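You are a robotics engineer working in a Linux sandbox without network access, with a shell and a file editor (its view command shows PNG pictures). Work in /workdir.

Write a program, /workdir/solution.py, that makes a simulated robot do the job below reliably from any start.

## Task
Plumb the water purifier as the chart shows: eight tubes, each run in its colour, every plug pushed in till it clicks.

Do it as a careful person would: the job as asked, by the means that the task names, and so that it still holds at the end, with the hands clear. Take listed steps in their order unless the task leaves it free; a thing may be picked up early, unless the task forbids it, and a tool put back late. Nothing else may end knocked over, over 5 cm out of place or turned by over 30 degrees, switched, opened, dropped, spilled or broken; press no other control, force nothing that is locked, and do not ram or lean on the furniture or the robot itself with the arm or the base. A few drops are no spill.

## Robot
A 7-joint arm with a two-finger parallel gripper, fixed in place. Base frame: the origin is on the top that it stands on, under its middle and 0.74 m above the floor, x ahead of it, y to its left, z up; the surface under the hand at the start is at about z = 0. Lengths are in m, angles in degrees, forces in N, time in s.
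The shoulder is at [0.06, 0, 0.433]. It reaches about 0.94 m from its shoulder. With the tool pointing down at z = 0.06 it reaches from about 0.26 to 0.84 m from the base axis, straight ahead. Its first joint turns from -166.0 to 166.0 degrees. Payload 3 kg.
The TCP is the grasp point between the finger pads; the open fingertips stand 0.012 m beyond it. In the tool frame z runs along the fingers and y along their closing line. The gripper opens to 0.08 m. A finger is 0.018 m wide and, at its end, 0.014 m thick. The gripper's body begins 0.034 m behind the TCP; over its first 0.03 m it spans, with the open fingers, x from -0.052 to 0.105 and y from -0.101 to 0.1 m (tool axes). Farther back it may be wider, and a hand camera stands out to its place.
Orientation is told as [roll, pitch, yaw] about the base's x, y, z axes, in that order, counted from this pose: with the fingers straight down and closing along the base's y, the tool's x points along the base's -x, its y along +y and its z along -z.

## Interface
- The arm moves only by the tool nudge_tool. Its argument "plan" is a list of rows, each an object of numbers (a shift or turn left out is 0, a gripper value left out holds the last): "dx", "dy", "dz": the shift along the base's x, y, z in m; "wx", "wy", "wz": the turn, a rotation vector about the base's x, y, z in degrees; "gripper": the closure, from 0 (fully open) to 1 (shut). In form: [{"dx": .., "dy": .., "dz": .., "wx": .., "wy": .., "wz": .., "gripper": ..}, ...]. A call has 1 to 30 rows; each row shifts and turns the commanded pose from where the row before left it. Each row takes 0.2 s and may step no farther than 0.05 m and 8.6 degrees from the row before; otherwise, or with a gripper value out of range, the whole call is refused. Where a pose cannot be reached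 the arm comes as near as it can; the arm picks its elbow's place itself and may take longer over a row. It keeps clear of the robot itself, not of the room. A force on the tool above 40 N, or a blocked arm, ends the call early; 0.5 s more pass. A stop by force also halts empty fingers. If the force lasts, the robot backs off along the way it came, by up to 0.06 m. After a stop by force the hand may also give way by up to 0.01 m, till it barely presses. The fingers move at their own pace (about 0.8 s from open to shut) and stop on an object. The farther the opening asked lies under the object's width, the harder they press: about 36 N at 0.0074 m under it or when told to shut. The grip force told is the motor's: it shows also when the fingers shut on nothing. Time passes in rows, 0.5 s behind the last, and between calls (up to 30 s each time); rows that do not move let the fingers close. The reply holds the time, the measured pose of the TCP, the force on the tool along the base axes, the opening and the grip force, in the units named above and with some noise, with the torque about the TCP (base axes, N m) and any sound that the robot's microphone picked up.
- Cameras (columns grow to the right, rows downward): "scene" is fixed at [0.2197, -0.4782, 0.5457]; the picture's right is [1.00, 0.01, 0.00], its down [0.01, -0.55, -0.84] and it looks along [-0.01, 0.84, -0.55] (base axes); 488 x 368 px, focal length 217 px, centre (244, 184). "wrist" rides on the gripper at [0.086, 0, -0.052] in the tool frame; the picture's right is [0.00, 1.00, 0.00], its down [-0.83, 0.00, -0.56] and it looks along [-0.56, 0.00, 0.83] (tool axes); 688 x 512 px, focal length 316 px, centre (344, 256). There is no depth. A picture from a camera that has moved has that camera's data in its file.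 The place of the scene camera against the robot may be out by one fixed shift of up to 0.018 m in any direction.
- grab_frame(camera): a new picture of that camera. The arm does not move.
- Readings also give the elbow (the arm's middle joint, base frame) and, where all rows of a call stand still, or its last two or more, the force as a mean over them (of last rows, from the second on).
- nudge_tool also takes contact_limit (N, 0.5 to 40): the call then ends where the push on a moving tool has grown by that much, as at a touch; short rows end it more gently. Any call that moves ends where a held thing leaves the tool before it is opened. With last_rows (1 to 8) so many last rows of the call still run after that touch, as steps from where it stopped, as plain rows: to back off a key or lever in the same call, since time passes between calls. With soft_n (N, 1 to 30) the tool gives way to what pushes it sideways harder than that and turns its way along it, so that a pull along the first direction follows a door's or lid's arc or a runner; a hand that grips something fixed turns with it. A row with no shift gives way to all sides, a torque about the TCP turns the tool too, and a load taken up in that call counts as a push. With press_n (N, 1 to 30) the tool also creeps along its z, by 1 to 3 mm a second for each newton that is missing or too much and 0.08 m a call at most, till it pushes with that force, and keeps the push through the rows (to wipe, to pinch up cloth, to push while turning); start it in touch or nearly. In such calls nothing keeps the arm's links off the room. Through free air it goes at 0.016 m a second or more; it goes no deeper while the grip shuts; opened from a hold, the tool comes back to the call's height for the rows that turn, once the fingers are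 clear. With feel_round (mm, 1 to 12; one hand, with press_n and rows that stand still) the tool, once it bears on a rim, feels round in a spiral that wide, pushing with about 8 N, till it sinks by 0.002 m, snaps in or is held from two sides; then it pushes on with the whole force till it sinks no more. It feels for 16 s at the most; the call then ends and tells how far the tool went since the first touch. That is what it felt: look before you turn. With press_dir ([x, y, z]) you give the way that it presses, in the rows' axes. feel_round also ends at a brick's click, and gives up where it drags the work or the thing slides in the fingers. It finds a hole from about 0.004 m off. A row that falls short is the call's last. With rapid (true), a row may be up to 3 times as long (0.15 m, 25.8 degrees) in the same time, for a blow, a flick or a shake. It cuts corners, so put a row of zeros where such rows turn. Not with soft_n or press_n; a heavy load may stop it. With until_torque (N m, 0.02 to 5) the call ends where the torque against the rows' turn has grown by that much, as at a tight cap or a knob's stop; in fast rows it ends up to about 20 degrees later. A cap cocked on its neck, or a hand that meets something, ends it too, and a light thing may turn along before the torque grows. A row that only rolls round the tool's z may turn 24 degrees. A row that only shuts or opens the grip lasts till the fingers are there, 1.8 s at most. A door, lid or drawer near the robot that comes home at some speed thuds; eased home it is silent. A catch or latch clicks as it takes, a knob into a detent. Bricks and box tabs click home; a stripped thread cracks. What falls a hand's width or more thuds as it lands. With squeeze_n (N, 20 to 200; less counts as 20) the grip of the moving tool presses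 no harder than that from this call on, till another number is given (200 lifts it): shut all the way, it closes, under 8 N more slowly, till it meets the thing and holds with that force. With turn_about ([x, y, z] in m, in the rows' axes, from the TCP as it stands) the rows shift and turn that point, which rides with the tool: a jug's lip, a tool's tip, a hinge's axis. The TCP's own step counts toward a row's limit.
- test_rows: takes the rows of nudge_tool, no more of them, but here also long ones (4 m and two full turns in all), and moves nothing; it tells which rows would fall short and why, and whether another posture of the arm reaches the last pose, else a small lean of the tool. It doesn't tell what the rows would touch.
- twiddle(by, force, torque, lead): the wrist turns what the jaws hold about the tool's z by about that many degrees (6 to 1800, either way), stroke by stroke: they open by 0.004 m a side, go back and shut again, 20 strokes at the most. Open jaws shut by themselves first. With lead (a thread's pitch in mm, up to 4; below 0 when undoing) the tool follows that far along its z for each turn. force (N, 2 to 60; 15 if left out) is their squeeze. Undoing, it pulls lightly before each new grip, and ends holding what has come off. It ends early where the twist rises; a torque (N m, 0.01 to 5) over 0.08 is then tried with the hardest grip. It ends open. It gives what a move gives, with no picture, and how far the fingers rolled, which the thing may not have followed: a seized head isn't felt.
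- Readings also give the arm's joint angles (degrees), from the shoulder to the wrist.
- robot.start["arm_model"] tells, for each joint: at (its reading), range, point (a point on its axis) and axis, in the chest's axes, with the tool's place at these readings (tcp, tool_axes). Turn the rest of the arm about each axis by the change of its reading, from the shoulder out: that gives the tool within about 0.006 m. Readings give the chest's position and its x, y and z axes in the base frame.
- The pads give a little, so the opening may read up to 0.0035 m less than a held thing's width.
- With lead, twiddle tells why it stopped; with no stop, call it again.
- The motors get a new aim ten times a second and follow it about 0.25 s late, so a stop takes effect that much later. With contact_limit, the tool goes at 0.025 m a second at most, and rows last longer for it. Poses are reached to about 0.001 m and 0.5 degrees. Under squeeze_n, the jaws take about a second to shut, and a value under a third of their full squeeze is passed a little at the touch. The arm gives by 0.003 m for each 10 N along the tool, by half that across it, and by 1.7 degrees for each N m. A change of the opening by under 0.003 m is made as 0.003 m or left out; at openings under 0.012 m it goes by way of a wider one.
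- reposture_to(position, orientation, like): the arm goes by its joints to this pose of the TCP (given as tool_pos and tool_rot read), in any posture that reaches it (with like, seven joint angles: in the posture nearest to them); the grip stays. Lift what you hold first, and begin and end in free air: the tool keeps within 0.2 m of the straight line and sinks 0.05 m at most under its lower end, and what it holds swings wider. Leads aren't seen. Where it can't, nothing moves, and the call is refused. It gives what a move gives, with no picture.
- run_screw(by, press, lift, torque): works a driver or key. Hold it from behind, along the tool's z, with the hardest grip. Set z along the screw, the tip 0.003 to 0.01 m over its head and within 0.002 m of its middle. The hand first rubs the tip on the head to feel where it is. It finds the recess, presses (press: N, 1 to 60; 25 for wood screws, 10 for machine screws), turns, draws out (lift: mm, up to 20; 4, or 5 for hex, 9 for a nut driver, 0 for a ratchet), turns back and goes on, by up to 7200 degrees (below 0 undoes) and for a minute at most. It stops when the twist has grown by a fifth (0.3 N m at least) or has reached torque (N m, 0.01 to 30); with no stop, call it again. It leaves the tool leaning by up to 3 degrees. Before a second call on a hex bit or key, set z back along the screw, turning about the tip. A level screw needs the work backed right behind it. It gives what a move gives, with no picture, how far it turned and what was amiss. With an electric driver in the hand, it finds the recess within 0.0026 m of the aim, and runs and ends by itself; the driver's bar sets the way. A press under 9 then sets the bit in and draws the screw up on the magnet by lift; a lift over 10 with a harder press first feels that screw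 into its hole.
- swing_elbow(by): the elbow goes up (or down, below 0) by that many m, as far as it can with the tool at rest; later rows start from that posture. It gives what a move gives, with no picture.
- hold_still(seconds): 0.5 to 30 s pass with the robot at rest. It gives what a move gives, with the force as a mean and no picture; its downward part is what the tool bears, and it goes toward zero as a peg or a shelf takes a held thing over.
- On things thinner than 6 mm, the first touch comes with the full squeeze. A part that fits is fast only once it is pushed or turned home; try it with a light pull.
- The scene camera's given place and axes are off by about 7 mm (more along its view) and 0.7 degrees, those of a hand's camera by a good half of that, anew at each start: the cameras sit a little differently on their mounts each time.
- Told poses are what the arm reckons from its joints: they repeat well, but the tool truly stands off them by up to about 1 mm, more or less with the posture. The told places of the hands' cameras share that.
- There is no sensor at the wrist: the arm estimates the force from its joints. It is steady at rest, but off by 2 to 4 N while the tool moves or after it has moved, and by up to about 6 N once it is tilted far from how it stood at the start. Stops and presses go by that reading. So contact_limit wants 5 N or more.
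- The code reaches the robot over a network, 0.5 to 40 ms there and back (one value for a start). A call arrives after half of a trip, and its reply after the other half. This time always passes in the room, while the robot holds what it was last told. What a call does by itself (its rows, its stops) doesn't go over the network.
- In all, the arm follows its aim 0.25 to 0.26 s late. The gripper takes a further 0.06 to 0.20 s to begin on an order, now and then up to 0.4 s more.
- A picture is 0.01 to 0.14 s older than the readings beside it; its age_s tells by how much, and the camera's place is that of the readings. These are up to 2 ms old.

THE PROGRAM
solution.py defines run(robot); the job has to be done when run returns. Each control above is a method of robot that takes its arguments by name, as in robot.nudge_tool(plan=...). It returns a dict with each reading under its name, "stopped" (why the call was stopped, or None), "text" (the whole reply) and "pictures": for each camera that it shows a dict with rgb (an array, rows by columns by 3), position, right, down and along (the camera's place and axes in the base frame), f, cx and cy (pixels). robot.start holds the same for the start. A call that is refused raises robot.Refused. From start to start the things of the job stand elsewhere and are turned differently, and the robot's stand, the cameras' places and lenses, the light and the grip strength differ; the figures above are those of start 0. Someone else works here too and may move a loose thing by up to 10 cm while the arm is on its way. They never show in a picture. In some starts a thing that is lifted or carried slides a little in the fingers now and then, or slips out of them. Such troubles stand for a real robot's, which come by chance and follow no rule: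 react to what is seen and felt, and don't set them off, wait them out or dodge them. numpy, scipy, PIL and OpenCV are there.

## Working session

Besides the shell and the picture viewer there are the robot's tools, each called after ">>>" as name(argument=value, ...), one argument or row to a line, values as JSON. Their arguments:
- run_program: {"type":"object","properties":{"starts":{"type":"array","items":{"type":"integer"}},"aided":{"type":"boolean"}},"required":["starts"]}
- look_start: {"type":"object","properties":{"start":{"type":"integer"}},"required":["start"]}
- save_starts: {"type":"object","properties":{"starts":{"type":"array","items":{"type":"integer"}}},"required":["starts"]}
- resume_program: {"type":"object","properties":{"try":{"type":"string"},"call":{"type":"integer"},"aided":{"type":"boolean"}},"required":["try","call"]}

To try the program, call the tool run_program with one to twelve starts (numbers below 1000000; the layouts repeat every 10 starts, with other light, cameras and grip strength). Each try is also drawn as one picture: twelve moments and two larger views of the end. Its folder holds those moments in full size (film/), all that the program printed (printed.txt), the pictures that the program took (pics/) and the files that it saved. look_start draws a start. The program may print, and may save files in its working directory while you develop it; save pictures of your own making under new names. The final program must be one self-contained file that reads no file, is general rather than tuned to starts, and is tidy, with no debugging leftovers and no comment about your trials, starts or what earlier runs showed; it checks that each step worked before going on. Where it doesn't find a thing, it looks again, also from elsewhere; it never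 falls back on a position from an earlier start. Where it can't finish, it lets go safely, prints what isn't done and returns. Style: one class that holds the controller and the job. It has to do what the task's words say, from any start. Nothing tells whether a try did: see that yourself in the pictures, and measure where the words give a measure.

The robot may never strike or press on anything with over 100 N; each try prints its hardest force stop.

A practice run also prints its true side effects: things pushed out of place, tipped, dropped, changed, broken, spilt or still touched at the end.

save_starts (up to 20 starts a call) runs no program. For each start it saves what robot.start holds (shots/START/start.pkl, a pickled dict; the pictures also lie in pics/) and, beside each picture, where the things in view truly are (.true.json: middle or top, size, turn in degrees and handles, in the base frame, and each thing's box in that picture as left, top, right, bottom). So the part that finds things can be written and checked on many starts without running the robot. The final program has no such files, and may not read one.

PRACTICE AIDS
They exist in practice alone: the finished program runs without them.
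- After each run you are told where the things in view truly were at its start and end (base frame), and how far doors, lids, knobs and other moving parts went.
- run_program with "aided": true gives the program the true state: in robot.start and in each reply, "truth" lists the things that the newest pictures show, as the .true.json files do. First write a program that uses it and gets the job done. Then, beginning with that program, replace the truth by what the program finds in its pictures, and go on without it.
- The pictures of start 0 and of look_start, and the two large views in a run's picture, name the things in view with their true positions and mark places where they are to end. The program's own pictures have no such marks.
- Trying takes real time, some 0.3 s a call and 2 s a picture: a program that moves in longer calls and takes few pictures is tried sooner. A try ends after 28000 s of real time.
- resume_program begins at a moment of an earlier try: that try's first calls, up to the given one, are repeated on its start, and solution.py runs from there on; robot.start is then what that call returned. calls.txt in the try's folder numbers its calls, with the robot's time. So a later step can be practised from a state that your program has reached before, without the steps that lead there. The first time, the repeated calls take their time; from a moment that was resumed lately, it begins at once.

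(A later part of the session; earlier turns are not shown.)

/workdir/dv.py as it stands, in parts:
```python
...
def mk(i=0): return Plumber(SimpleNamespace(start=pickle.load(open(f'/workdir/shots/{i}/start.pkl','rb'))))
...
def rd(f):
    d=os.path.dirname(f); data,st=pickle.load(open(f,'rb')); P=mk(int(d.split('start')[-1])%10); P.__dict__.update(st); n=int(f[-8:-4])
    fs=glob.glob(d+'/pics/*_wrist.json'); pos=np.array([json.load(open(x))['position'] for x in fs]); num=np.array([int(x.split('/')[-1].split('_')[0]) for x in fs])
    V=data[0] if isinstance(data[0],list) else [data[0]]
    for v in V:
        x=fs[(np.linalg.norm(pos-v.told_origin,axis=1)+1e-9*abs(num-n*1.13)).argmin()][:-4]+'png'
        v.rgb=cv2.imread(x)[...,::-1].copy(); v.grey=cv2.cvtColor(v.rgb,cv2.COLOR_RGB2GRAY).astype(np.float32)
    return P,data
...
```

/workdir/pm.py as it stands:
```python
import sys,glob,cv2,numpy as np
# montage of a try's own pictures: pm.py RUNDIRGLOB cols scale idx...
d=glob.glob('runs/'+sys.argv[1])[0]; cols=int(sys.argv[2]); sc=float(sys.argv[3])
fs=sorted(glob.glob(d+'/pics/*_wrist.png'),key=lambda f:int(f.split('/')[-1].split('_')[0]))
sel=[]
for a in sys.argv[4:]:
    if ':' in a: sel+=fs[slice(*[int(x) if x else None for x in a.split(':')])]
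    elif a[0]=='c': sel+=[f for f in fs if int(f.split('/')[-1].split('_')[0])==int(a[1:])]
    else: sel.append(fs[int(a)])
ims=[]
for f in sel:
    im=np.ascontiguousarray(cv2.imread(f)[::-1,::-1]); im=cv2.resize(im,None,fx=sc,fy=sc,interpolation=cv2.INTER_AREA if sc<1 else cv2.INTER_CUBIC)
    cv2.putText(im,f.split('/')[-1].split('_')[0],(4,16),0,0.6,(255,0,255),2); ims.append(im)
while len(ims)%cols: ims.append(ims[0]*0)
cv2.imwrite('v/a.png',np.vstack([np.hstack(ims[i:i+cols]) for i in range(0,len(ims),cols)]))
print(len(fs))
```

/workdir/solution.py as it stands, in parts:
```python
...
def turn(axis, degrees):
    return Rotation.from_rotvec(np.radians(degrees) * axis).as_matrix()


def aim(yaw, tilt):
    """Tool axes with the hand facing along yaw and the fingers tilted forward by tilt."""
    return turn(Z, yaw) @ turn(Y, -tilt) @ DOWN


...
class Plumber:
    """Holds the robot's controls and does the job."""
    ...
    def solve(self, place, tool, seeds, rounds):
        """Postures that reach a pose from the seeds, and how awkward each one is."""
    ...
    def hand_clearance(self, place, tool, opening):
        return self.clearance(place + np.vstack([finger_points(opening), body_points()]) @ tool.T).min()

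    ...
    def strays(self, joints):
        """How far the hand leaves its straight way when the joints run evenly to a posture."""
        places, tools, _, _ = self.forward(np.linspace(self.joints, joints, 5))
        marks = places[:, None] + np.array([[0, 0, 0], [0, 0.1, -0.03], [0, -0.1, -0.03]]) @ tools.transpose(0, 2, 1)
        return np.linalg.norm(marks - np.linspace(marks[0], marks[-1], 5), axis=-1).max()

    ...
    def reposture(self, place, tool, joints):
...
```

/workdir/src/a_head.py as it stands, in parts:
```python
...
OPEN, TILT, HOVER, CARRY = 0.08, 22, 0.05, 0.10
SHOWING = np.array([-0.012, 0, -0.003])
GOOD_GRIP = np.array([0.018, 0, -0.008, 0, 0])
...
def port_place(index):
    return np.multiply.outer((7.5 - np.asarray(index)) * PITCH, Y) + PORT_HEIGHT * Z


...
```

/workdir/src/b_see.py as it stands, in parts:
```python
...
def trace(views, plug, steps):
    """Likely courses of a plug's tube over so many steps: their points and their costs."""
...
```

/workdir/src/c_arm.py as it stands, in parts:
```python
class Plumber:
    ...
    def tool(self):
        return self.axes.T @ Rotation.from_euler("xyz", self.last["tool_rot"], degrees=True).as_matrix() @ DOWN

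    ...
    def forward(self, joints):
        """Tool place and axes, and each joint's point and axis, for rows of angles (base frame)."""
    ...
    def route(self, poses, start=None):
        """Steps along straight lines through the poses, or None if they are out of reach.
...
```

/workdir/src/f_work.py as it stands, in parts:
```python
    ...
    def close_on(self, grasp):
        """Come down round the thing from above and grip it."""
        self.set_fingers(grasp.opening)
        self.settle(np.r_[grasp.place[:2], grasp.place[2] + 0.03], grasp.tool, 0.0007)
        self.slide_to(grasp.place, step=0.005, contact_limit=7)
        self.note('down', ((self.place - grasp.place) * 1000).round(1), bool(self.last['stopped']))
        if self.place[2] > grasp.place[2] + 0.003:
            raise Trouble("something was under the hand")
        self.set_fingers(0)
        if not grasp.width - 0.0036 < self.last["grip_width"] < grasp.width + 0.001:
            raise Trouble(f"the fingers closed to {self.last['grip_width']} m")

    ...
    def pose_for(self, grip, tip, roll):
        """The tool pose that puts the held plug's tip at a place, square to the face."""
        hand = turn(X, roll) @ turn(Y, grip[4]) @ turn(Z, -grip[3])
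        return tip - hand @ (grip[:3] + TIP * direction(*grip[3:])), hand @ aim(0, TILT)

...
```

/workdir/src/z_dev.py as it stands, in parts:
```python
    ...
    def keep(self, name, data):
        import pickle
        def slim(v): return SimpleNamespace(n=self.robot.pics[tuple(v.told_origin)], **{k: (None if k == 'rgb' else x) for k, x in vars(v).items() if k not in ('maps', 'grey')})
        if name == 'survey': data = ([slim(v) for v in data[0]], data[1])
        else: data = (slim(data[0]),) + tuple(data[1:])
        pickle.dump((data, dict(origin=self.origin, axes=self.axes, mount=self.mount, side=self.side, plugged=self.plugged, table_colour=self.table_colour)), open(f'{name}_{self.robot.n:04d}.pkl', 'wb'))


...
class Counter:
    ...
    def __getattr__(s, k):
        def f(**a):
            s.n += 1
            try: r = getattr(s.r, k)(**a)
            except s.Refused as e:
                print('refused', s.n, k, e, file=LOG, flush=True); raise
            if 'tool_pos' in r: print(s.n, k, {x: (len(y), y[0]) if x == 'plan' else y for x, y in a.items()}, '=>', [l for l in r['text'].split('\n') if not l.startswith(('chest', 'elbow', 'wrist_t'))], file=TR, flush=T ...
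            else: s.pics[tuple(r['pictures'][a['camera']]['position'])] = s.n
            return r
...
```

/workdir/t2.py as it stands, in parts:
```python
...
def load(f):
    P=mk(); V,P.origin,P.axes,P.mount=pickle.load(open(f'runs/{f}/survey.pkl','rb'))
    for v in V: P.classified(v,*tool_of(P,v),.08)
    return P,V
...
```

```bash
cd /workdir; for d in runs/018*; do echo $d; grep -v '^down.*False\|^relook\|^  ' $d/log.txt | cut -c1-130; done
```

```text
runs/018_start20
== blue -> 13 found 16 cert 42 like 0.99 t 63.5 call 62
grasp 0.02 0.031 skew 0 tilt 22
sight [-0.1  0.1 -0. ] [1.  0.6 0.6] [19.4 -0.4 -8.2  0.  -1. ] [0.5 0.  0.3 1. ] diff [ 2.2 -0.4 -0.   0.  -1.6]
enter 0 0 6.6 [-1.8  1.1 -1.3]
push True 17.6 [-28.3   2.3  -0.1] False
== blue -> 9 found 16 cert 41 like 0.99 t 146.2 call 115
relocate [-0.181 -0.047  0.014 74.475  1.771] at 0.098 68 1.71 to [-0.07  -0.105  0.007] -74
== blue -> 9 found 16 cert 29 like 0.99 t 192.2 call 155
grasp 0.13 0.031 skew 0 tilt 22
sight [-0.1  0.1 -0.1] [1.  0.6 0.5] [19.3 -0.4 -8.5 -0.3 -0.7] [1.  0.9 1.  1. ] diff [ 1.3 -0.4 -0.8 -0.3 -0.8]
enter 0 0 3.0 [-0.4 -0.7 -1.6]
enter 0 1.2 2.5 [-2.1 -0.1 -2.1]
enter 0 -1.2 1.7 [-2.  -1.3 -1.5]
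enter 1.2 0 2.1 [-1.1  0.2 -3.3]
enter -1.2 0 4.8 [-0.9  3.  -1.9]
push True 16.7 [-28.2  -0.9  -0.2] False
== blue -> 12 found 16 cert 42 like 1.0 t 271.6 call 221
grasp 0.0 0.031 skew 0 tilt 22
sight [-0.2  0.1 -0. ] [1.  0.6 0.2] [18.4 -0.4 -8.1  0.1  0.5] [0.8 0.8 0.9 1. ] diff [ 0.7 -0.4 -0.   0.1 -0.6]
enter 0 0 7.2 [ 2.5 -1.1 -2.7]
push True 18.2 [-23.3  -1.9  -1.7] False
== blue -> 15 found 16 cert 42 like 1.0 t 337.8 call 270
grasp 0.0 0.031 skew 0 tilt 22
sight [ 0.3  0.3 -0.1] [1.  0.6] [19.7 -0.7 -9.3  0.2  0.1] [0.9 0.8 1.  1. ] diff [ 1.7 -0.7 -0.6  0.2 -0.6]
enter 0 0 8.9 [-4.9 -1.3 -1.3]
push True 18.2 [-28.9   2.1  -4.6] False
== yellow -> 1 found 16 cert 42 like 0.99 t 404.3 call 324
grasp 0.0 0.031 skew 0 tilt 22
sight [-0.1  0.   0.1] [1.  0.6 0.5] [20.1 -0.4 -8.2  0.2  0.8] [0.7 0.6 1.  1. ] diff [ 2.1 -0.4  0.4  0.2  0.3]
enter 0 0 6.8 [-4.5  1.1 -2. ]
push True 17.7 [-22.3  -7.4   1.6] False
== yellow -> 5 found 16 cert 41 like 0.99 t 457.7 call 368
grasp 0.02 0.031 skew 0 tilt 22
sight [-0.2  0.2 -0.1] [1.  0.6 0.6] [19.  -0.6 -8.8 -0.3  0.3] [0.8 0.8 1.  1. ] diff [ 1.2 -0.6 -0.2 -0.3 -1.4]
enter 0 0 6.5 [-2.5 -1.1 -2. ]
push True 17.1 [-21.2  -5.5   2.2] False
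== yellow -> 4 found 16 cert 39 like 0.93 t 520.4 call 420
relocate [ -0.116  -0.135   0.008 318.115  -0.336] at 0.008 -42 0.36 to [-0.07  -0.135  0.007] 42
runs/018_start21
== blue -> 13 found 16 cert 42 like 1.0 t 37.4 call 36
grasp 0.0 0.031 skew 0 tilt 22
TROUBLE the port is out of reach
== blue -> 13 found 15 cert 40 like 0.99 t 78.2 call 69
grasp 0.01 0.031 skew 0 tilt 22
TROUBLE the port is out of reach
== blue -> 12 found 16 cert 42 like 0.99 t 115.7 call 101
refused 104 reposture_to it found no way there; nothing moved
refused 106 reposture_to it found no way there; nothing moved
grasp 0.0 0.031 skew 0 tilt 22
sight [-0.5 -0.1 -0.2] [1.  0.6 0.5] [18.4 -0.2 -7.7  0.   0.4] [0.9 1.  1.  1. ] diff [ 0.4 -0.2 -0.2  0.   0.1]
enter 0 0 5.4 [-3.9  1.1 -1.6]
push True 18.2 [-27.7   1.4  -0.4] False
== blue -> 15 found 16 cert 40 like 0.99 t 183.4 call 152
grasp 0.0 0.031 skew 0 tilt 22
refused 169 reposture_to it found no way there; nothing moved
sight [-0.3  0.2 -0.2] [1.  0.6] [18.2 -0.3 -8.  -0.   1.4] [0.8 0.7 1.  1. ] diff [ 0.2 -0.3  0.5 -0.   0.9]
enter 0 0 4.2 [-3.7  1.1 -0.3]
enter 0 1.2 1.1 [-1.5 -0.9 -0.6]
enter 0 -1.2 -1.0 [-2.9  0.9 -1.8]
enter 1.2 0 0.3 [-2.6 -0.7 -0.9]
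enter -1.2 0 1.4 [-2.2 -0.4 -1.9]
sight [ 0.1  0.3 -0.1] [0.9 0.6] [19.5 -0.2 -7.9  0.1  1.3] [0.7 1.  1.  1. ] diff [ 1.3  0.1  0.1  0.1 -0.1]
enter 0 0 6.7 [ 1.2 -0.9 -1.3]
push True 16.3 [-24.9   3.6  -2.7] False
== black -> 10 found 16 cert 28 like 0.94 t 280.5 call 235
grasp 0.25 0.031 skew 0 tilt 19
sight [-0.6 -0.1 -0.1] [1.  0.4 0.6] [19.3 -0.1 -6.5  0.1  4.2] [0.9 1.  1.  1. ] diff [ 1.3 -0.1 -0.2  0.1  0. ]
enter 0 0 6.0 [-3.5  1.2 -0.3]
push False 16.0 [-3.7  1.  -2.7] True
push True 15.9 [-28.4   0.8   4.4] False
refused 278 reposture_to it found no way there; nothing moved
== black -> 7 found 16 cert 25 like 0.86 t 360.8 call 297
relocate [-0.081 -0.002  0.008 23.463 -1.291] at 0.044 27 0.74 to [-0.07  -0.045  0.007] -23
== black -> 7 found 16 cert 26 like 0.91 t 405.7 call 334
grasp 1.28 0.021 skew 0 tilt 21
sight [-0.2 -0.  -0. ] [0.9 0.7 0.6] [20.1 -0.2 -9.6  0.2 -5.1] [0.9 0.6 0.8 1. ] diff [ 2.1 -0.2 -0.8  0.2 -1.4]
enter 0 0 7.0 [-4.5  0.4 -0.2]
push True 18.2 [-21.4  -2.6   0.5] False
== yellow -> 5 found 16 cert 39 like 0.98 t 471.0 call 386
grasp 1.06 0.023 skew 0 tilt 26
sight [ 0.1 -0.3 -0.1] [0.9 0.6 0.6] [19.3 -0.4 -7.1 -0.1  3. ] [0.7 0.  1.  1. ] diff [ 0.6 -0.4  0.  -0.1 -0.3]
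enter 0 0 5.8 [-3.   1.  -1.1]
push True 16.5 [-24.9  -4.8   0.8] False
runs/018_start25
== blue -> 13 found 16 cert 38 like 0.96 t 41.7 call 43
refused 44 reposture_to it found no way there; nothing moved
TROUBLE a move fell short
refused 48 reposture_to it found no way there; nothing moved
== blue -> 13 found 16 cert 38 like 0.94 t 59.9 call 63
grasp 0.0 0.031 skew 0 tilt 22
sight [ 0.5 -0.2 -0. ] [1.  0.5 0.6] [17.4  0.5 -7.6  0.  -0.1] [0.8 0.6 1.  0.9] diff [-0.1  0.5 -0.2  0.  -1.4]
enter 0 0 4.5 [-1.8 -0.5 -0.7]
push True 15.8 [-21.6   7.4   1.2] False
== blue -> 9 found 16 cert 36 like 0.94 t 137.1 call 114
relocate [-0.18   0.056  0.012 89.053  0.815] at 0.08 89 1.59 to [-0.07  -0.135  0.007] -89
refused 115 reposture_to it found no way there; nothing moved
refused 117 reposture_to it found no way there; nothing moved
refused 119 reposture_to it found no way there; nothing moved
refused 121 reposture_to it found no way there; nothing moved
refused 123 reposture_to it found no way there; nothing moved
TROUBLE carrying was stopped (stopped in row 2: the force on the tool changed by as much as was asked; the commanded pose now lies
== blue -> 9 found 16 cert 40 like 0.93 t 189.5 call 162
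relocate [-0.084 -0.105  0.009 46.547 -6.512] at 0.044 43 1.69 to [-0.07  -0.165  0.007] -47
== blue -> 9 found 16 cert 38 like 0.94 t 231.1 call 198
refused 199 reposture_to it found no way there; nothing moved
grasp 0.0 0.031 skew 0 tilt 22
sight [ 0.4  0.1 -0.2] [0.9 0.5 0.5] [19.9  0.5 -7.6  0.4  1.8] [0.8 0.6 1.  1. ] diff [ 1.6  0.5  0.2  0.4 -0. ]
enter 0 0 3.0 [ 1.7 -2.1 -1.6]
enter 0 1.2 6.5 [-1.2 -1.2  0.3]
push True 17.0 [-21.5   3.   -1.6] False
== yellow -> 5 found 16 cert 40 like 0.94 t 300.0 call 254
refused 255 reposture_to it found no way there; nothing moved
refused 257 reposture_to it found no way there; nothing moved
refused 259 reposture_to it found no way there; nothing moved
refused 261 reposture_to it found no way there; nothing moved
grasp 0.0 0.031 skew 0 tilt 22
sight [ 0.1  0.2 -0.3] [1.  0.5 0.5] [18.8  0.6 -8.3 -0.3  1.1] [0.6 0.7 1.  1. ] diff [ 0.7  0.6 -0.2 -0.3 -0.8]
enter 0 0 2.0 [-0.4 -2.  -0.2]
enter 0 1.2 2.4 [-0.4 -2.2 -1.2]
enter 0 -1.2 0.9 [-0.1 -1.1 -1.5]
enter 1.2 0 2.4 [-0.8 -1.6 -1.4]
enter -1.2 0 2.7 [-0.2 -1.8 -0.3]
sight [ 0.2  0.3 -0.4] [0.8 0.5 0.5] [19.5  0.6 -8.5 -0.2  1. ] [0.8 0.8 1.  1. ] diff [ 0.7  0.  -0.2  0.1 -0.1]
enter 0 0 6.2 [-0.8 -2.3  0.5]
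push True 18.2 [-24.2   1.7   1.1] False
refused 317 reposture_to it found no way there; nothing moved
refused 324 reposture_to it found no way there; nothing moved
== yellow -> 1 found 16 cert 39 like 0.95 t 403.4 call 339
grasp 0.0 0.031 skew 0 tilt 22
sight [-0.2  0.4 -0.1] [0.9 0.5 0.5] [18.4  0.5 -7.7  0.1  0.6] [0.6 0.3 1.  1. ] diff [ 0.7  0.5 -0.3  0.1 -1.1]
enter 0 0 3.0 [ 1.4 -1.6 -0.4]
enter 0 1.2 2.7 [-0.4 -1.6 -0.3]
enter 0 -1.2 0.5 [ 0.9 -1.3  0.4]
enter 1.2 0 1.6 [ 1.7 -0.  -1.1]
enter -1.2 0 2.3 [-0.2  0.8 -1.5]
sight [-0.1  0.4 -0.3] [1.  0.5 0.5] [18.8  0.8 -7.8  0.4  0.6] [0.7 0.6 1.  1. ] diff [ 0.4  0.3 -0.1  0.3 -0. ]
enter 0 0 3.2 [ 0.3 -0.3 -2.1]
enter 0 1.2 2.9 [ 1.4 -1.8  0. ]
enter 0 -1.2 2.1 [ 0.8 -1.6 -0.1]
enter 1.2 0 3.1 [ 0.5 -1.9 -0.4]
enter -1.2 0 5.0 [-0.9 -0.5 -0.7]
push True 16.9 [-27.2  -0.1   0.3] False
refused 426 reposture_to it found no way there; nothing moved
Traceback (most recent call last):
<run_path>.Trouble: a move fell short
runs/018_start29
Traceback (most recent call last):
<run_path>.Trouble: the row of ports was not seen from end to end
```

```bash
cd /workdir; cat > tr.py <<'E'
import sys,re,ast,glob,numpy as np,pickle
from dv import *
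d=glob.glob('runs/'+sys.argv[1])[0]; a,b=int(sys.argv[2]),int(sys.argv[3])
fs=glob.glob(d+'/survey*.pkl'); st=pickle.load(open(fs[0],'rb'))[1] if fs else dict(origin=np.zeros(3),axes=np.eye(3))
for l in open(d+'/trace.txt'):
    n=int(l.split()[0])
    if a<=n<=b:
        h,t=l.split('=>'); t=ast.literal_eval(t.strip()); D={x.split(':')[0]:x.split(':',1)[1] for x in t if ':' in x}
        g=lambda k:np.array(ast.literal_eval(D[k].strip()))
        R=st['axes'].T@Rotation.from_euler('xyz',g('tool_rot'),degrees=True).as_matrix(); e=Rotation.from_matrix(R).as_euler('ZYX',degrees=True)*[1,-1,1]
        arg=ast.literal_eval(h[h.index('{'):].strip()); s=''
        if 'plan' in arg:
            k,r=arg['plan']; s=f"{(k*np.array([r.get(x,0) for x in ('dx','dy','dz')])@st['axes']*1000).round(1)}"+(f" cl{arg['contact_limit']}" if 'contact_limit' in arg else '')+(' g%.2f'%r['gripper'] if 'gripper' in r else '')
        else: s='like'+str(np.round(arg['like']).astype(int))
        print(n,re.sub(' +',' ',f"{s} > {((g('tool_pos')-st['origin'])@st['axes']*1000).round(1)} {e.round(0)} F{(g('force')@st['axes']).round(0)} {g('joint angles').round().astype(int) if len(sys.argv)>4 else ''}"),*[x[:40] for x in t if x.startswith(('stopp','heard','row'))])
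E
python3 tr.py 018_start25 355 372; python3 tr.py 018_start25 41 52 j;  python3 tr.py 018_start25 113 125 j
```

```text
355 [ 1.9 10.6 -0.1] cl12 > [-112.8 290.8 100.2] [23. 21. 0.] F[-0. -2. -1.] 
356 like[ -60 46 46 161 -147 19 56] > [-112.8 290.8 100.1] [23. 21. 0.] F[-0. -1. -1.] 
357 [ 1.3 10.6 -0.1] cl12 > [-112.1 301.4 99.9] [11. 20. 0.] F[ 0. -2. -1.] 
358 [ 2.1 10.6 0.1] cl12 > [-109.7 312.6 100.3] [ 0. 20. -0.] F[ 0. -2. 1.] 
359 like[ -54 43 51 166 -151 31 93] > [-109.8 312.3 100.1] [ 0. 20. -0.] F[-0. -2. 0.] 
360 [ 48.4 -0.3 -35.2] cl12 > [-62.1 311.6 64.7] [ 0. 20. -0.] F[ 0. -1. 1.] 
361 [ 10.7 0.4 -19.8] cl12 > [-51. 312.1 45.5] [ 0. 20. -0.] F[ 1. -1. 1.] 
362 [-0.4 -0.1 -0.6] > [-51.1 311.7 44.2] [-1. 20. 0.] F[ 1. -1. 1.] 
364 [7.5 0.2 3.6] > [-43.9 312.4 47.8] [ 0. 22. -0.] F[ 1. -2. -1.] 
365 [ 0.2 -0.4 0. ] > [-43.9 312.3 47.7] [ 0. 22. -0.] F[ 1. -2. -1.] 
366 [ 0.2 -0.3 0.1] > [-43.9 311.2 47.6] [ 0. 22. -0.] F[ 1. -1. -1.] 
367 [0.3 0.5 0.2] > [-42.8 312.1 48.5] [ 0. 22. -0.] F[ 1. -1. -1.] 
368 [-0.5 -0.1 -0.5] > [-43.9 312.3 47.4] [ 0. 22. -0.] F[ 3. -1. -1.] 
369 [12. -0. 0.] cl6 > [-37.6 311.8 47.9] [ 0. 22. -0.] F[ 1. -2. -0.]  stopped in row 8: the force on the tool 
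370 [-7. 0. 0.] > [-44.1 311.3 47.7] [ 0. 22. -0.] F[ 2. -1. -0.] 
371 [0.6 0.6 1.3] > [-44.1 312.4 48.7] [ 0. 22. -0.] F[ 1. -1. -0.] 
372 [ 0.4 -0.3 0.2] > [-44.1 312.4 48.7] [ 0. 22. -0.] F[ 1. -1. -0.] 
42 like[-60 59 91 163 -61 75 48] > [-109.8 365.2 209.7] [ 0. -22. -0.] F[ 0. -1. -1.] [-60 57 92 163 -59 73 47]
45 [ 16. -88.9 -44.8] > [-97.9 295.3 175.2] [ 8. -5. 2.] F[-1. 1. -0.] [-84 12 104 174 -41 19 8]
46 [0. 0. 0.] g0.00 > [-97.8 295.2 175.2] [ 8. -5. 2.] F[-1. 1. -1.] [-84 12 104 174 -41 19 8]
47 [0. 0. 0.] g0.00 > [-97.8 295.3 175.2] [ 8. -5. 2.] F[-1. 1. -1.] [-84 12 104 174 -41 19 8]
49 [-12.2 82. 34.8] > [-109.2 377.1 209.4] [ -0. -22. 0.] F[ 1. -1. -1.] [-74 20 117 168 -23 46 22]
51 like[-69 36 97 164 -44 63 29] > [-119.7 323.8 209.5] [ -0. -26. -0.] F[ 1. -0. 0.] [-69 36 98 164 -44 63 30]
52 like[-75 52 88 155 -57 87 24] > [-140.2 217.2 210.3] [ 0. -35. 0.] F[ 1. 1. -1.] [-75 50 88 156 -56 85 23]
113 like[-65 61 91 163 -62 78 45] > [-109.7 340. 209.9] [ -0. -22. -0.] F[ 0. -1. -1.] [-64 58 92 163 -61 76 44]
116 [ -26.7 -136.4 -33.7] > [-136.9 202.4 176.5] [ 35. -14. 4.] F[1. 1. 0.] [-97 12 103 170 -50 32 -25]
118 [ -8.4 -44.4 -11.5] > [-146. 158.2 165.2] [ 45. -11. 5.] F[ 0. 0. -1.] [-94 -3 98 170 -30 17 -57]
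120 [ -4.2 -22.8 -5.7] > [-149.7 135.2 159.3] [51. -9. 4.] F[-0. 1. 0.] [-111 -8 114 170 -14 11 -78]
122 [-1.2 -5.7 -1.4] > [-151.2 130.2 157.7] [52. -9. 5.] F[ 0. -0. 1.] [-115 -8 118 170 -12 10 -82]
124 [-0.8 -6.3 -1.2] > [-151.5 123.3 156.7] [54. -9. 4.] F[ 0. 1. -0.] [-120 -9 122 170 -11 9 -85]
125 like[-71 13 58 164 -66 23 -49] > [-152.5 118.3 154.7] [55. -8. 4.] F[ 2. -1. 0.] [-69 13 56 164 -64 22 -50]
```

```bash
cd /workdir; sed -i "s/print('refused', s.n, k, e, file=LOG, flush=True); raise/print('refused', s.n, np.round(a.get('like', 0)), np.round(a.get('position', 0), 3), np.round(a.get('orientation', 0)), file=LOG, flush=True); raise/" src/z_dev.py
cat > src/z_exp.py <<'E'

def run(robot):
    import pickle
    np.set_printoptions(precision=3, suppress=True, linewidth=200)
    P = Plumber(robot); P.axes = turn(Z, 45); P.origin = P.axes @ [0.4, -0.39, 0]; P.side = -1
    home = P.place, P.tool, P.joints; out = []; rng = np.random.default_rng(1)
    while len(out) < 220:
        p = rng.uniform([-.17, .1, .05], [-.05, .42, .22]); R = aim(rng.uniform(-40, 60), rng.uniform(-25, 25))
        if P.hand_clearance(p, R, .08) < .03: continue
        q, c = P.solve(p, R, P.joints + rng.normal(size=(12, 7)) * 15, 30)
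        ok = np.nonzero(c < 6)[0]
        if not len(ok) or np.linalg.norm(p - P.place) > .15: continue
        k = rng.choice(ok); q0 = P.joints; p0 = P.place
        if P.strays(q[k]) > .05: continue
        r = P.reposture(p, R, q[k]); out.append((r, q0, q[k], p0, p, R, P.joints))
    pickle.dump(out, open('rep.pkl', 'wb')); print(sum(o[0] for o in out))
E
(cat src/[a-m]_*.py src/z_exp.py) > solution.py; python3 -c "
from dv import *
print(mk(5).arm.limits)"
```

```text
[[-164.  -99. -164.    6. -164.  -33. -209.]
 [ 164.   99.  164.  174.  164.  179.  119.]]
```

>>> resume_program(
  try="018_start25",
  call=42,
)

```text
start 25: the program ran to its end; ended at 442 s after 220 calls; force stops 0; side effects: none; picture: runs/019_start25/film.png
truly, at the start (base frame, m): red tube middle [0.257, -0.044, 0.004]; stem plug middle [0.356, 0.027, 0.008], turned -66.0 degrees; stem plug middle [0.369, -0.002, 0.008], turned -57.0 degrees; yellow tube middle [0.205, 0.084, 0.004]; stem plug middle [0.248, 0.199, 0.008], turned -32.0 degrees; yellow tube middle [0.345, -0.022, 0.005]; stem plug middle [0.455, 0.033, 0.007], turned -75.0 degrees; stem plug middle [0.467, -0.014, 0.007], turned -74.0 degrees; yellow tube middle [0.445, -0.241, 0.004]; stem plug middle [0.533, -0.155, 0.008], turned -57.0 degrees; stem plug middle [0.559, -0.196, 0.008], turned -57.0 degrees; black tube middle [0.503, -0.178, 0.01]; stem plug middle [0.53, -0.06, 0.008], turned -29.0 degrees; stem plug middle [0.572, -0.083, 0.008], turned -28.0 degrees; blue tube middle [0.307, 0.004, 0.012]; stem plug middle [0.336, 0.121, 0.008], turned -25.0 degrees
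truly, at the end (base frame, m): red tube middle [0.257, -0.044, 0.004]; stem plug middle [0.356, 0.027, 0.008], turned -66.0 degrees; stem plug middle [0.369, -0.002, 0.008], turned -57.0 degrees; yellow tube middle [0.205, 0.084, 0.004]; stem plug middle [0.248, 0.199, 0.008], turned -32.0 degrees; stem plug middle [0.289, 0.173, 0.008], turned -32.0 degrees; yellow tube middle [0.345, -0.022, 0.005]; stem plug middle [0.455, 0.033, 0.007], turned -75.0 degrees; stem plug middle [0.467, -0.014, 0.007], turned -74.0 degrees; yellow tube middle [0.445, -0.241, 0.004]; stem plug middle [0.533, -0.155, 0.008], turned -57.0 degrees; black tube middle [0.503, -0.178, 0.01]; blue tube middle [0.307, 0.004, 0.012]; stem plug middle [0.336, 0.121, 0.008], turned -25.0 degrees; stem plug middle [0.379, 0.101, 0.008], turned -26.0 degrees; blue tube middle [0.639, -0.408, 0.006]
191
```

```bash
cd /workdir; cat > t7.py <<'E'
from dv import *
O=pickle.load(open('runs/019_start25/rep.pkl','rb')); P=mk(5)
for r,q0,q,p0,p,R,got in O:
    if not r:
        t,_,pts,_=P.forward(q[None]); print(q.round().astype(int),(q-q0).round().astype(int),pts[0,3].round(2),pts[0,4].round(2))
A=np.array([o[2] for o in O if o[0]]); G=np.array([o[6] for o in O if o[0]]); print(A.min(0),A.max(0),G.min(0),G.max(0),np.percentile(abs(A-G).max(1),[50,90,100])); print(np.histogram(A[:,3],np.arange(150,176,2))[0])
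E
python3 t7.py
```

```text
[-83  50  88 170 -85  45   6] [-23  -7  -4   7 -25 -28 -41] [ 0.17 -0.23  0.64] [0.29 0.06 0.39]
[ -83   70   86  172 -102   61   53] [-23  13  -6   8 -42 -12   5] [ 0.18 -0.29  0.54] [0.27 0.07 0.4 ]
[-101   49   69  170 -107   39   25] [-23 -13 -17   9 -27 -37  12] [ 0.09 -0.27  0.62] [ 0.27 -0.06  0.34]
[-90  62  86 167 -81  65  58] [ 0 -5 20  6 35 14 12] [ 0.14 -0.28  0.58] [0.31 0.02 0.4 ]
[-90  59  76 169 -93  59  67] [ 1 -8 10  8 22  8 21] [ 0.14 -0.28  0.58] [0.29 0.01 0.36]
[-83  58  74 163 -95  54  10] [  0   2  18  -3  39  18 -44] [ 0.17 -0.27  0.58] [0.32 0.01 0.35]
[-115   68   72  163 -100   58   -9] [-21  -6  -6   8 -12 -30 -26] [ 0.   -0.31  0.52] [ 0.29 -0.12  0.34]
[ -84   91   70  169 -109   88   39] [ -2   4 -19  11 -29  -7  -8] [ 0.17 -0.31  0.4 ] [0.28 0.07 0.35]
[-111   84   71  170 -112   87  -30] [-29  -3 -18  11 -32  -8 -77] [ 0.02 -0.32  0.44] [ 0.28 -0.04  0.35]
[-99  78  79 165 -94  81  36] [-19  -1  -7  26 -24 -15  -9] [ 0.09 -0.32  0.48] [ 0.32 -0.02  0.38]
[ -99   53   56  172 -137   29   41] [-44  31  19  20 -10  35 -22] [ 0.08 -0.29  0.59] [ 0.24 -0.06  0.3 ]
[-124   35  102  169  -63   42    4] [-30   4  20   7  -3  13  45] [ 0.03 -0.18  0.7 ] [ 0.29 -0.07  0.43]
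[-95  31 100 171 -68  40  -7] [-2  0 18  9 -7 12 34] [ 0.13 -0.16  0.71] [0.29 0.04 0.41]
[-74  21  60 167 -80  16 -13] [ -2 -20  27   3  29  11  15] [ 0.17 -0.12  0.71] [ 0.3  -0.04  0.35]
[-44  23  50 169 -58  26  43] [ 27 -18  18   5  51  21  71] [ 0.23 -0.07  0.7 ] [0.28 0.05 0.33]
[ -79   37   79  170 -124   32   94] [ 6 -1 30  7  5 13 45] [ 0.18 -0.18  0.68] [0.28 0.04 0.37]
[-42  24  55 166 -72  25  47] [ 43 -14   5   3  57   6  -2] [ 0.23 -0.06  0.7 ] [0.29 0.08 0.34]
[-112   36  101  172  -80   47  -39] [-27  -2  52   9  49  28 -88] [ 0.07 -0.19  0.7 ] [ 0.28 -0.02  0.42]
[-61  41  63 169 -99  40  50] [24  3 13  6 31 21  1] [ 0.24 -0.17  0.65] [0.27 0.06 0.33]
[-108   22  104  165  -66   49  -24] [-23 -17  55   2  63  30 -73] [ 0.11 -0.12  0.73] [ 0.32 -0.01  0.43]
[-83  24  77 167 -65  16 -26] [-17 -13  31  16  25   5 -26] [ 0.16 -0.14  0.71] [ 0.3  -0.    0.37]
[-119   13  103  171  -50   14   16] [-81 -16  76  18  25  -1 -23] [ 0.1  -0.09  0.75] [ 0.28 -0.06  0.4 ]
[-52  13  66 170 -40  20  36] [-30  -9  50  14  32  13  30] [ 0.18 -0.04  0.73] [0.27 0.06 0.36]
[-115   23  113  168  -58   39  -33] [-91   4  98   6  39  36 -39] [ 0.09 -0.12  0.74] [0.31 0.   0.43]
[-104   23   76  171  -49   14  -71] [-84  12  50  11 -15  -9 -62] [ 0.1  -0.16  0.72] [ 0.26 -0.08  0.36]
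[-86  33  79 164 -66  44  31] [ -7 -25  31  10  80  13 -37] [ 0.15 -0.18  0.69] [ 0.32 -0.01  0.38]
[-78   4  81 171 -60   1  36] [-48 -11  53  12  71  -1 -62] [ 0.15 -0.02  0.75] [0.28 0.01 0.38]
[ -90   18   56  170 -105   -4   12] [-79  15  58  10  32  16 -45] [ 0.13 -0.14  0.72] [ 0.25 -0.11  0.35]
[  10   21    3  163 -129    2  114] [-60 -23  57  17   7  32  20] [0.24 0.04 0.7 ] [0.3  0.06 0.31]
[-108.323   -4.798 -121.657  135.084 -161.464  -30.728 -202.708] [140.761  94.215 132.122 170.98  159.702 102.211 115.722] [-108.6   -4.7 -114.6  135.5 -156.9  -30.7 -194.8] [139.4  86.2 131.6 171.6 162.4  96.2 113.5] [ 2.095  7.057 24.361]
[15 16 14 11 13 16 16 10 14 11  5  0]
```

```bash
cd /workdir; python3 tr.py 018_start25 346 370 j | sed 's/.*> //' | cut -c1-100; python3 tr.py 018_start25 420 430 j| cut -c1-130
```

```text
420 [-8. 0. 0.] > [-23.9 311.6 47.8] [-0. 21. 0.] F[0. 3. 0.] [ -42 60 46 151 -146 37 87]
421 [0. 0. 0.] g0.68 > [-23.6 310.3 47.7] [-0. 21. 0.] F[1. 0. 1.] [ -42 60 46 151 -146 37 87]
422 [-18.2 0. 20. ] > [-42.2 310.5 67.6] [-0. 21. 0.] F[ 1. -1. -0.] [ -46 56 48 155 -146 36 88]
423 [-18.2 0. 42.4] > [-59.8 310.8 110.5] [-0. 21. 0.] F[ 1. -2. -3.] [ -52 46 56 162 -141 32 87]
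424 [0. 0. 0.] g0.00 > [-59.8 310.9 110.2] [-0. 21. 0.] F[ 1. -2. -2.] [ -52 47 55 161 -141 32 87]
425 like[ -49 40 56 161 -142 27 94] > [-60.2 311.1 120.5] [-0. 21. 0.] F[ 1. -1. -2.] [ -50 41 57 162 -141 28 92]
427 [-24.7 13.3 44.5] > [-76.3 320.2 149.4] [-0. 7. 0.] F[ 2. -0. -1.] [ -42 21 57 165 -102 14 69]Traceback (most recent call last):
  File "/workdir/tr.py", line 11, in <module>
    arg=ast.literal_eval(h[h.index('{'):].strip()); s=''
    return _convert(node_or_string)
    return dict(zip(map(_convert, node.keys),
                    map(_convert, node.values)))
    return tuple(map(_convert, node.elts))
    return dict(zip(map(_convert, node.keys),
                    map(_convert, node.values)))
    return _convert_signed_num(node)
    return _convert_num(node)
    _raise_malformed_node(node)
    ~~~~~~~~~~~~~~~~~~~~~^^^^^^
    raise ValueError(msg + f': {node!r}')
ValueError: malformed node or string on line 1: <ast.Call object at 0x7ff56f4e6550>
```

```bash
cd /workdir; sed -i "s/arg=ast.literal_eval(h\[h.index('{'):\].strip())/arg=eval(h[h.index('{'):].strip())/" tr.py; python3 tr.py 018_start25 346 370 j | sed 's/.*> //' | cut -c1-100
```

```text
[-118.5 259.1 65. ] [59. 22. 0.] F[ 2. -0. -0.] [ -68 57 38 157 -111 20 -28]
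[-119.2 260. 46. ] [58. 22. -0.] F[ 1. -1. 0.] [ -68 61 36 154 -116 22 -26]
[-117.9 259.2 15.2] [58. 22. -0.] F[ 1. -0. 0.] [ -66 67 34 150 -120 23 -24]
[-117.8 259.3 15.2] [58. 22. -0.] F[ 1. -0. -0.] [ -66 67 34 150 -120 23 -24]
[-118.8 259.7 45. ] [58. 22. -0.] F[ 2. -1. -2.] [ -67 61 36 154 -116 21 -25]
[-117.1 258.6 100. ] [58. 22. -0.] F[-0. -1. -2.] [ -70 49 43 162 -103 17 -31]
[-116.3 269.8 100.4] [47. 21. -0.] F[ 2. -2. -1.] [ -75 54 46 162 -118 22 -9]
[-114.7 279.8 100.1] [35. 21. 1.] F[-0. -2. -1.] [ -80 59 47 164 -127 28 7]
[-115. 280.3 100.1] [35. 21. 0.] F[ 0. -1. -1.] [ -62 47 43 160 -137 15 30]
[-112.8 290.8 100.2] [23. 21. 0.] F[-0. -2. -1.] [ -69 52 47 164 -141 25 42]
[-112.8 290.8 100.1] [23. 21. 0.] F[-0. -1. -1.] [ -62 47 46 162 -146 20 53]
[-112.1 301.4 99.9] [11. 20. 0.] F[ 0. -2. -1.] [ -67 52 49 166 -147 30 62]
[-109.7 312.6 100.3] [ 0. 20. -0.] F[ 0. -2. 1.] [ -69 56 52 169 -147 41 72]
[-109.8 312.3 100.1] [ 0. 20. -0.] F[-0. -2. 0.] [ -56 44 51 166 -150 32 91]
[-62.1 311.6 64.7] [ 0. 20. -0.] F[ 0. -1. 1.] [ -46 54 47 157 -148 36 88]
[-51. 312.1 45.5] [ 0. 20. -0.] F[ 1. -1. 1.] [ -43 58 44 154 -148 37 88]
[-51.1 311.7 44.2] [-1. 20. 0.] F[ 1. -1. 1.] [ -43 59 44 153 -149 37 88]
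[-43.9 312.4 47.8] [ 0. 22. -0.] F[ 1. -2. -1.] [ -43 58 45 153 -150 37 89]
[-43.9 312.3 47.7] [ 0. 22. -0.] F[ 1. -2. -1.] [ -43 58 45 153 -150 37 89]
[-43.9 311.2 47.6] [ 0. 22. -0.] F[ 1. -1. -1.] [ -43 58 45 153 -150 37 89]
[-42.8 312.1 48.5] [ 0. 22. -0.] F[ 1. -1. -1.] [ -43 58 45 153 -149 37 89]
[-43.9 312.3 47.4] [ 0. 22. -0.] F[ 3. -1. -1.] [ -43 58 45 153 -150 37 89]
[-37.6 311.8 47.9] [ 0. 22. -0.] F[ 1. -2. -0.] [ -42 59 45 152 -149 37 89] stopped in row 8: the fo
[-44.1 311.3 47.7] [ 0. 22. -0.] F[ 2. -1. -0.] [ -43 58 45 153 -150 37 89]
```

```bash
cd /workdir; grep -A3 '==' runs/018_start21/log.txt | head -8 | cut -c1-150; python3 tr.py 018_start21 40 50 j | cut -c1-140; sed -i "s/table_colour=self.table_colour)/table_colour=self.table_colour, setbacks=self.setbacks, last={k: v for k, v in self.last.items() if k != 'pictures'})/" src/z_dev.py; python3 pm.py 018_start29 3 0.6 1:10
```

```text
== blue -> 13 found 16 cert 42 like 1.0 t 37.4 call 36
relook [ -0.141   0.202   0.009 331.703  -5.888] [ 0.1 -0.4 -0.6  0.4  1.5] 0.93
grasp 0.0 0.031 skew 0 tilt 22
down [-0.6  0.4  0.3] False
--
== blue -> 13 found 15 cert 40 like 0.99 t 78.2 call 69
relook [ -0.141   0.201   0.009 331.216  -5.558] [ 0.1 -0.4 -0.1  0.8  1.7] 0.92
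grasp 0.01 0.031 skew 0 tilt 22
40 like[109 42 -33 121 3 30 108] > [-156.9 210.5 120. ] [-29. 21. 0.] F[-1. 0. -0.] [109 41 -33 121 2 30 108]
41 like[110 50 -33 118 12 27 103] > [-156.8 210. 68.6] [-29. 21. 0.] F[-1. 0. 0.] [110 50 -32 118 11 27 104]
43 [0. 0. 0.] g0.61 > [-156.8 210.2 68.3] [-29. 21. 0.] F[-0. 0. 0.] [110 50 -32 118 11 26 104]
44 [ 0.1 -0.6 -20.8] > [-156.2 209.1 47.8] [-28. 22. 0.] F[-0. 1. -1.] [109 53 -31 116 11 25 104]
45 [ -0.5 0.5 -30.3] cl7 > [-157.3 210. 17.8] [-28. 22. 0.] F[-1. 0. 0.] [109 58 -31 113 17 24 101]
46 [0. 0. 0.] g1.00 > [-157.3 210. 17.8] [-28. 22. 0.] F[-1. 0. 0.] [109 58 -31 113 17 24 101]
47 [0. 0. 0.] g0.68 > [-157.3 210. 17.8] [-28. 22. 0.] F[-1. 0. 0.] [109 58 -31 113 17 24 101]
48 [ 0. 0. 20.] > [-156.8 209.7 37.5] [-28. 22. 0.] F[-2. 2. -2.] [111 56 -32 115 16 25 101]
49 [ 0. 0. 72.5] > [-156.6 210.8 110.1] [-28. 22. 0.] F[-2. -1. -1.] [115 46 -38 120 13 30 101]
50 [0. 0. 0.] g0.00 > [-157.2 210. 109.9] [-28. 22. 0.] F[-1. -1. -1.] [115 46 -38 120 13 30 101]
11
```

View /workdir/v/a.png

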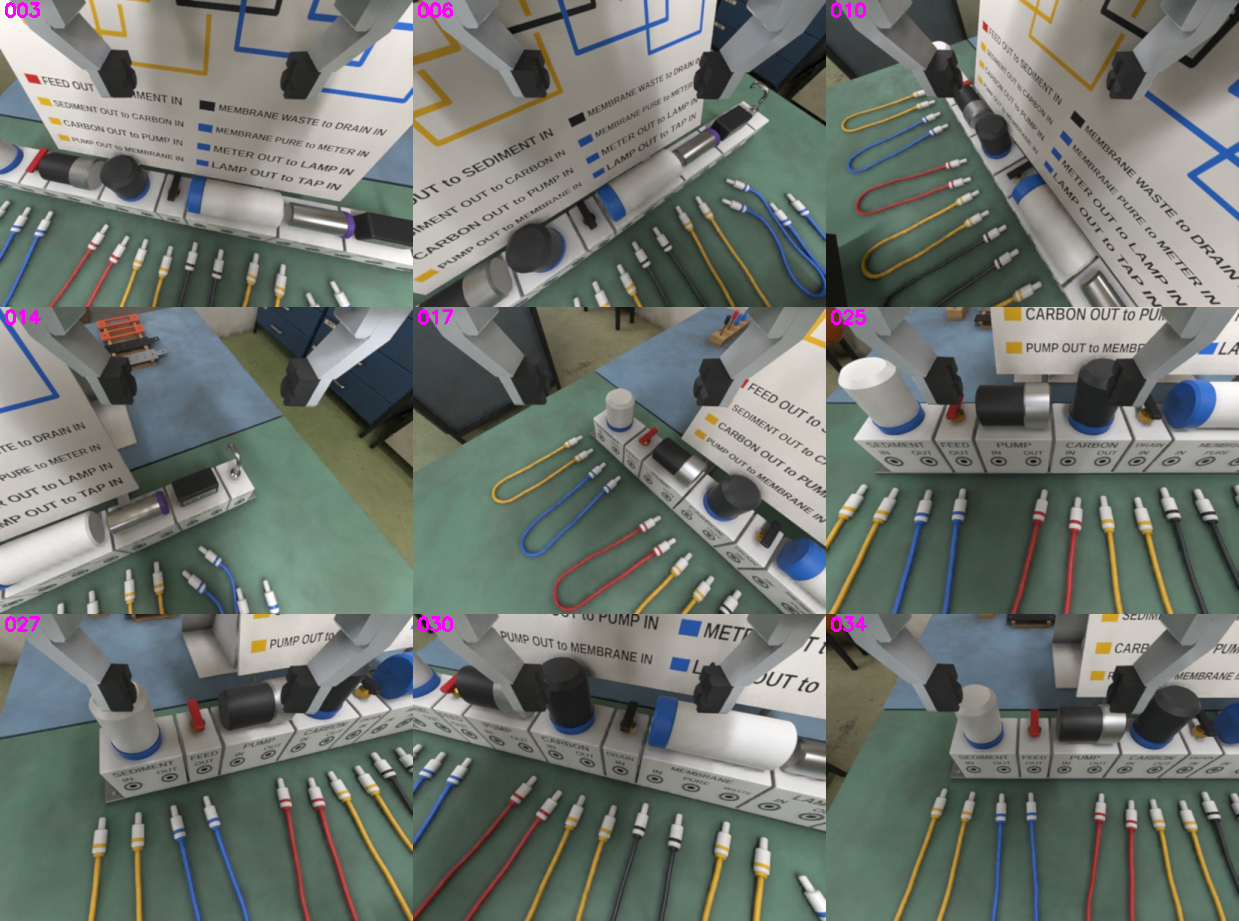

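```bash
cd /workdir; cat >> dv.py <<'E'
def at_call(P,d,n):
    import ast
    for l in open(glob.glob('/workdir/runs/'+d)[0]+'/trace.txt'):
        if int(l.split()[0])<=n: last=l
    D={x.split(':')[0]:x.split(':',1)[1] for x in ast.literal_eval(last.split('=>')[1].strip()) if ':' in x}
    P.last={k:ast.literal_eval(D[k].strip()) for k in ('tool_pos','tool_rot','joint angles','force','grip_width')}
E
cat > t7.py <<'E'
from dv import *
P,_=rd('runs/018_start21/survey_0036.pkl'); at_call(P,'018_start21',46)
np_=P.next_posture
def f(p,t,b):
    r=np_(p,t,b); print(p.round(3),round(np.degrees(np.arccos(-t[2,2]))),r[0].round(),round(r[1],1)); return r
P.next_posture=f
place,tool=P.pose_for(GOOD_GRIP,port_place(13)+SHOWING,0)
P.route([(P.place + 0.03 * Z, P.tool), (np.r_[P.place[:2],.1], P.tool),(np.r_[-0.11, place[1], CARRY], tool), (place + [-0.01, 0, 0.02], tool), (place, tool)])
E
python3 t7.py
```

```text
[-0.157  0.21   0.048] 22 [109.  53. -32. 116.  12.  25. 103.] 0.3
[-0.157  0.21   0.1  ] 22 [111.  45. -34. 120.   7.  28. 105.] 0.6
[-0.151  0.142  0.1  ] 22 [111.  39. -35. 134.   0.  18. 105.] 0.6
[-0.144  0.075  0.1  ] 22 [111.  35. -38. 146.  -7.   8. 105.] 0.5
[-0.137  0.007  0.1  ] 22 [113.  35. -42. 157. -11.  -4. 102.] 0.5
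[-0.13  -0.061  0.1  ] 22 [101.  33. -28. 166.  24. -17.  66.] 1.0
[-0.124 -0.129  0.1  ] 22 [ 97.  39. -36. 174.  -0. -32.  76.] 18.7
[-0.124 -0.129  0.1  ] 14 [ 91.  35. -44. 172. -24. -28.  85.] 7.4
[-0.124 -0.129  0.1  ] 6 [ 74.  28. -38. 170. -37. -20.  85.] 2.4
[-0.124 -0.129  0.1  ] 2 [ 41.  22. -16. 165. -55.  -9.  90.] 1.3
[-0.117 -0.196  0.1  ] 22 [ 73.  42. -26. 174.   2. -33.  57.] inf
[-0.117 -0.196  0.1  ] 14 [ 63.  34. -26. 174.  -7. -33.  52.] inf
[-0.117 -0.196  0.1  ] 6 [ 67.  33. -42. 174. -38. -30.  69.] 15.0
[-0.117 -0.196  0.1  ] 2 [ 55.  29. -41. 165. -73. -21.  92.] 1.0
[-0.11  -0.264  0.1  ] 22 [ 70.  55. -43. 174. -18. -33.  58.] inf
[-0.11  -0.264  0.1  ] 14 [ 59.  45. -42. 174. -27. -33.  49.] inf
[-0.11  -0.264  0.1  ] 6 [ 54.  38. -46. 174. -42. -33.  53.] inf
[-0.11  -0.264  0.1  ] 2 [ 45.  32. -46. 169. -68. -24.  69.] 2.0
[-0.11  -0.264  0.1  ] 10 [  42.   37.  -43.  153. -109.  -26.  111.] 1.8
[-0.062 -0.264  0.065] 22 [ 50.  52. -31. 173. -13. -33.  42.] inf
[-0.062 -0.264  0.065] 14 [ 43.  46. -30. 169. -21. -33.  40.] inf
[-0.062 -0.264  0.065] 6 [ 39.  41. -33. 166. -37. -33.  47.] inf
```

>>> save_starts(
  starts=[29,30,31,32,33,34,35,36,37,38,39,41,43,45,46,49,59,69,55,52],
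)

```text
shots/29: start.pkl, pics/000_scene.true.json, pics/000_wrist.true.json
shots/30: start.pkl, pics/000_scene.true.json, pics/000_wrist.true.json
shots/31: start.pkl, pics/000_scene.true.json, pics/000_wrist.true.json
shots/32: start.pkl, pics/000_scene.true.json, pics/000_wrist.true.json
shots/33: start.pkl, pics/000_scene.true.json, pics/000_wrist.true.json
shots/34: start.pkl, pics/000_scene.true.json, pics/000_wrist.true.json
shots/35: start.pkl, pics/000_scene.true.json, pics/000_wrist.true.json
shots/36: start.pkl, pics/000_scene.true.json, pics/000_wrist.true.json
shots/37: start.pkl, pics/000_scene.true.json, pics/000_wrist.true.json
shots/38: start.pkl, pics/000_scene.true.json, pics/000_wrist.true.json
shots/39: start.pkl, pics/000_scene.true.json, pics/000_wrist.true.json
shots/41: start.pkl, pics/000_scene.true.json, pics/000_wrist.true.json
shots/43: start.pkl, pics/000_scene.true.json, pics/000_wrist.true.json
shots/45: start.pkl, pics/000_scene.true.json, pics/000_wrist.true.json
shots/46: start.pkl, pics/000_scene.true.json, pics/000_wrist.true.json
shots/49: start.pkl, pics/000_scene.true.json, pics/000_wrist.true.json
shots/59: start.pkl, pics/000_scene.true.json, pics/000_wrist.true.json
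shots/69: start.pkl, pics/000_scene.true.json, pics/000_wrist.true.json
shots/55: start.pkl, pics/000_scene.true.json, pics/000_wrist.true.json
shots/52: start.pkl, pics/000_scene.true.json, pics/000_wrist.true.json
```

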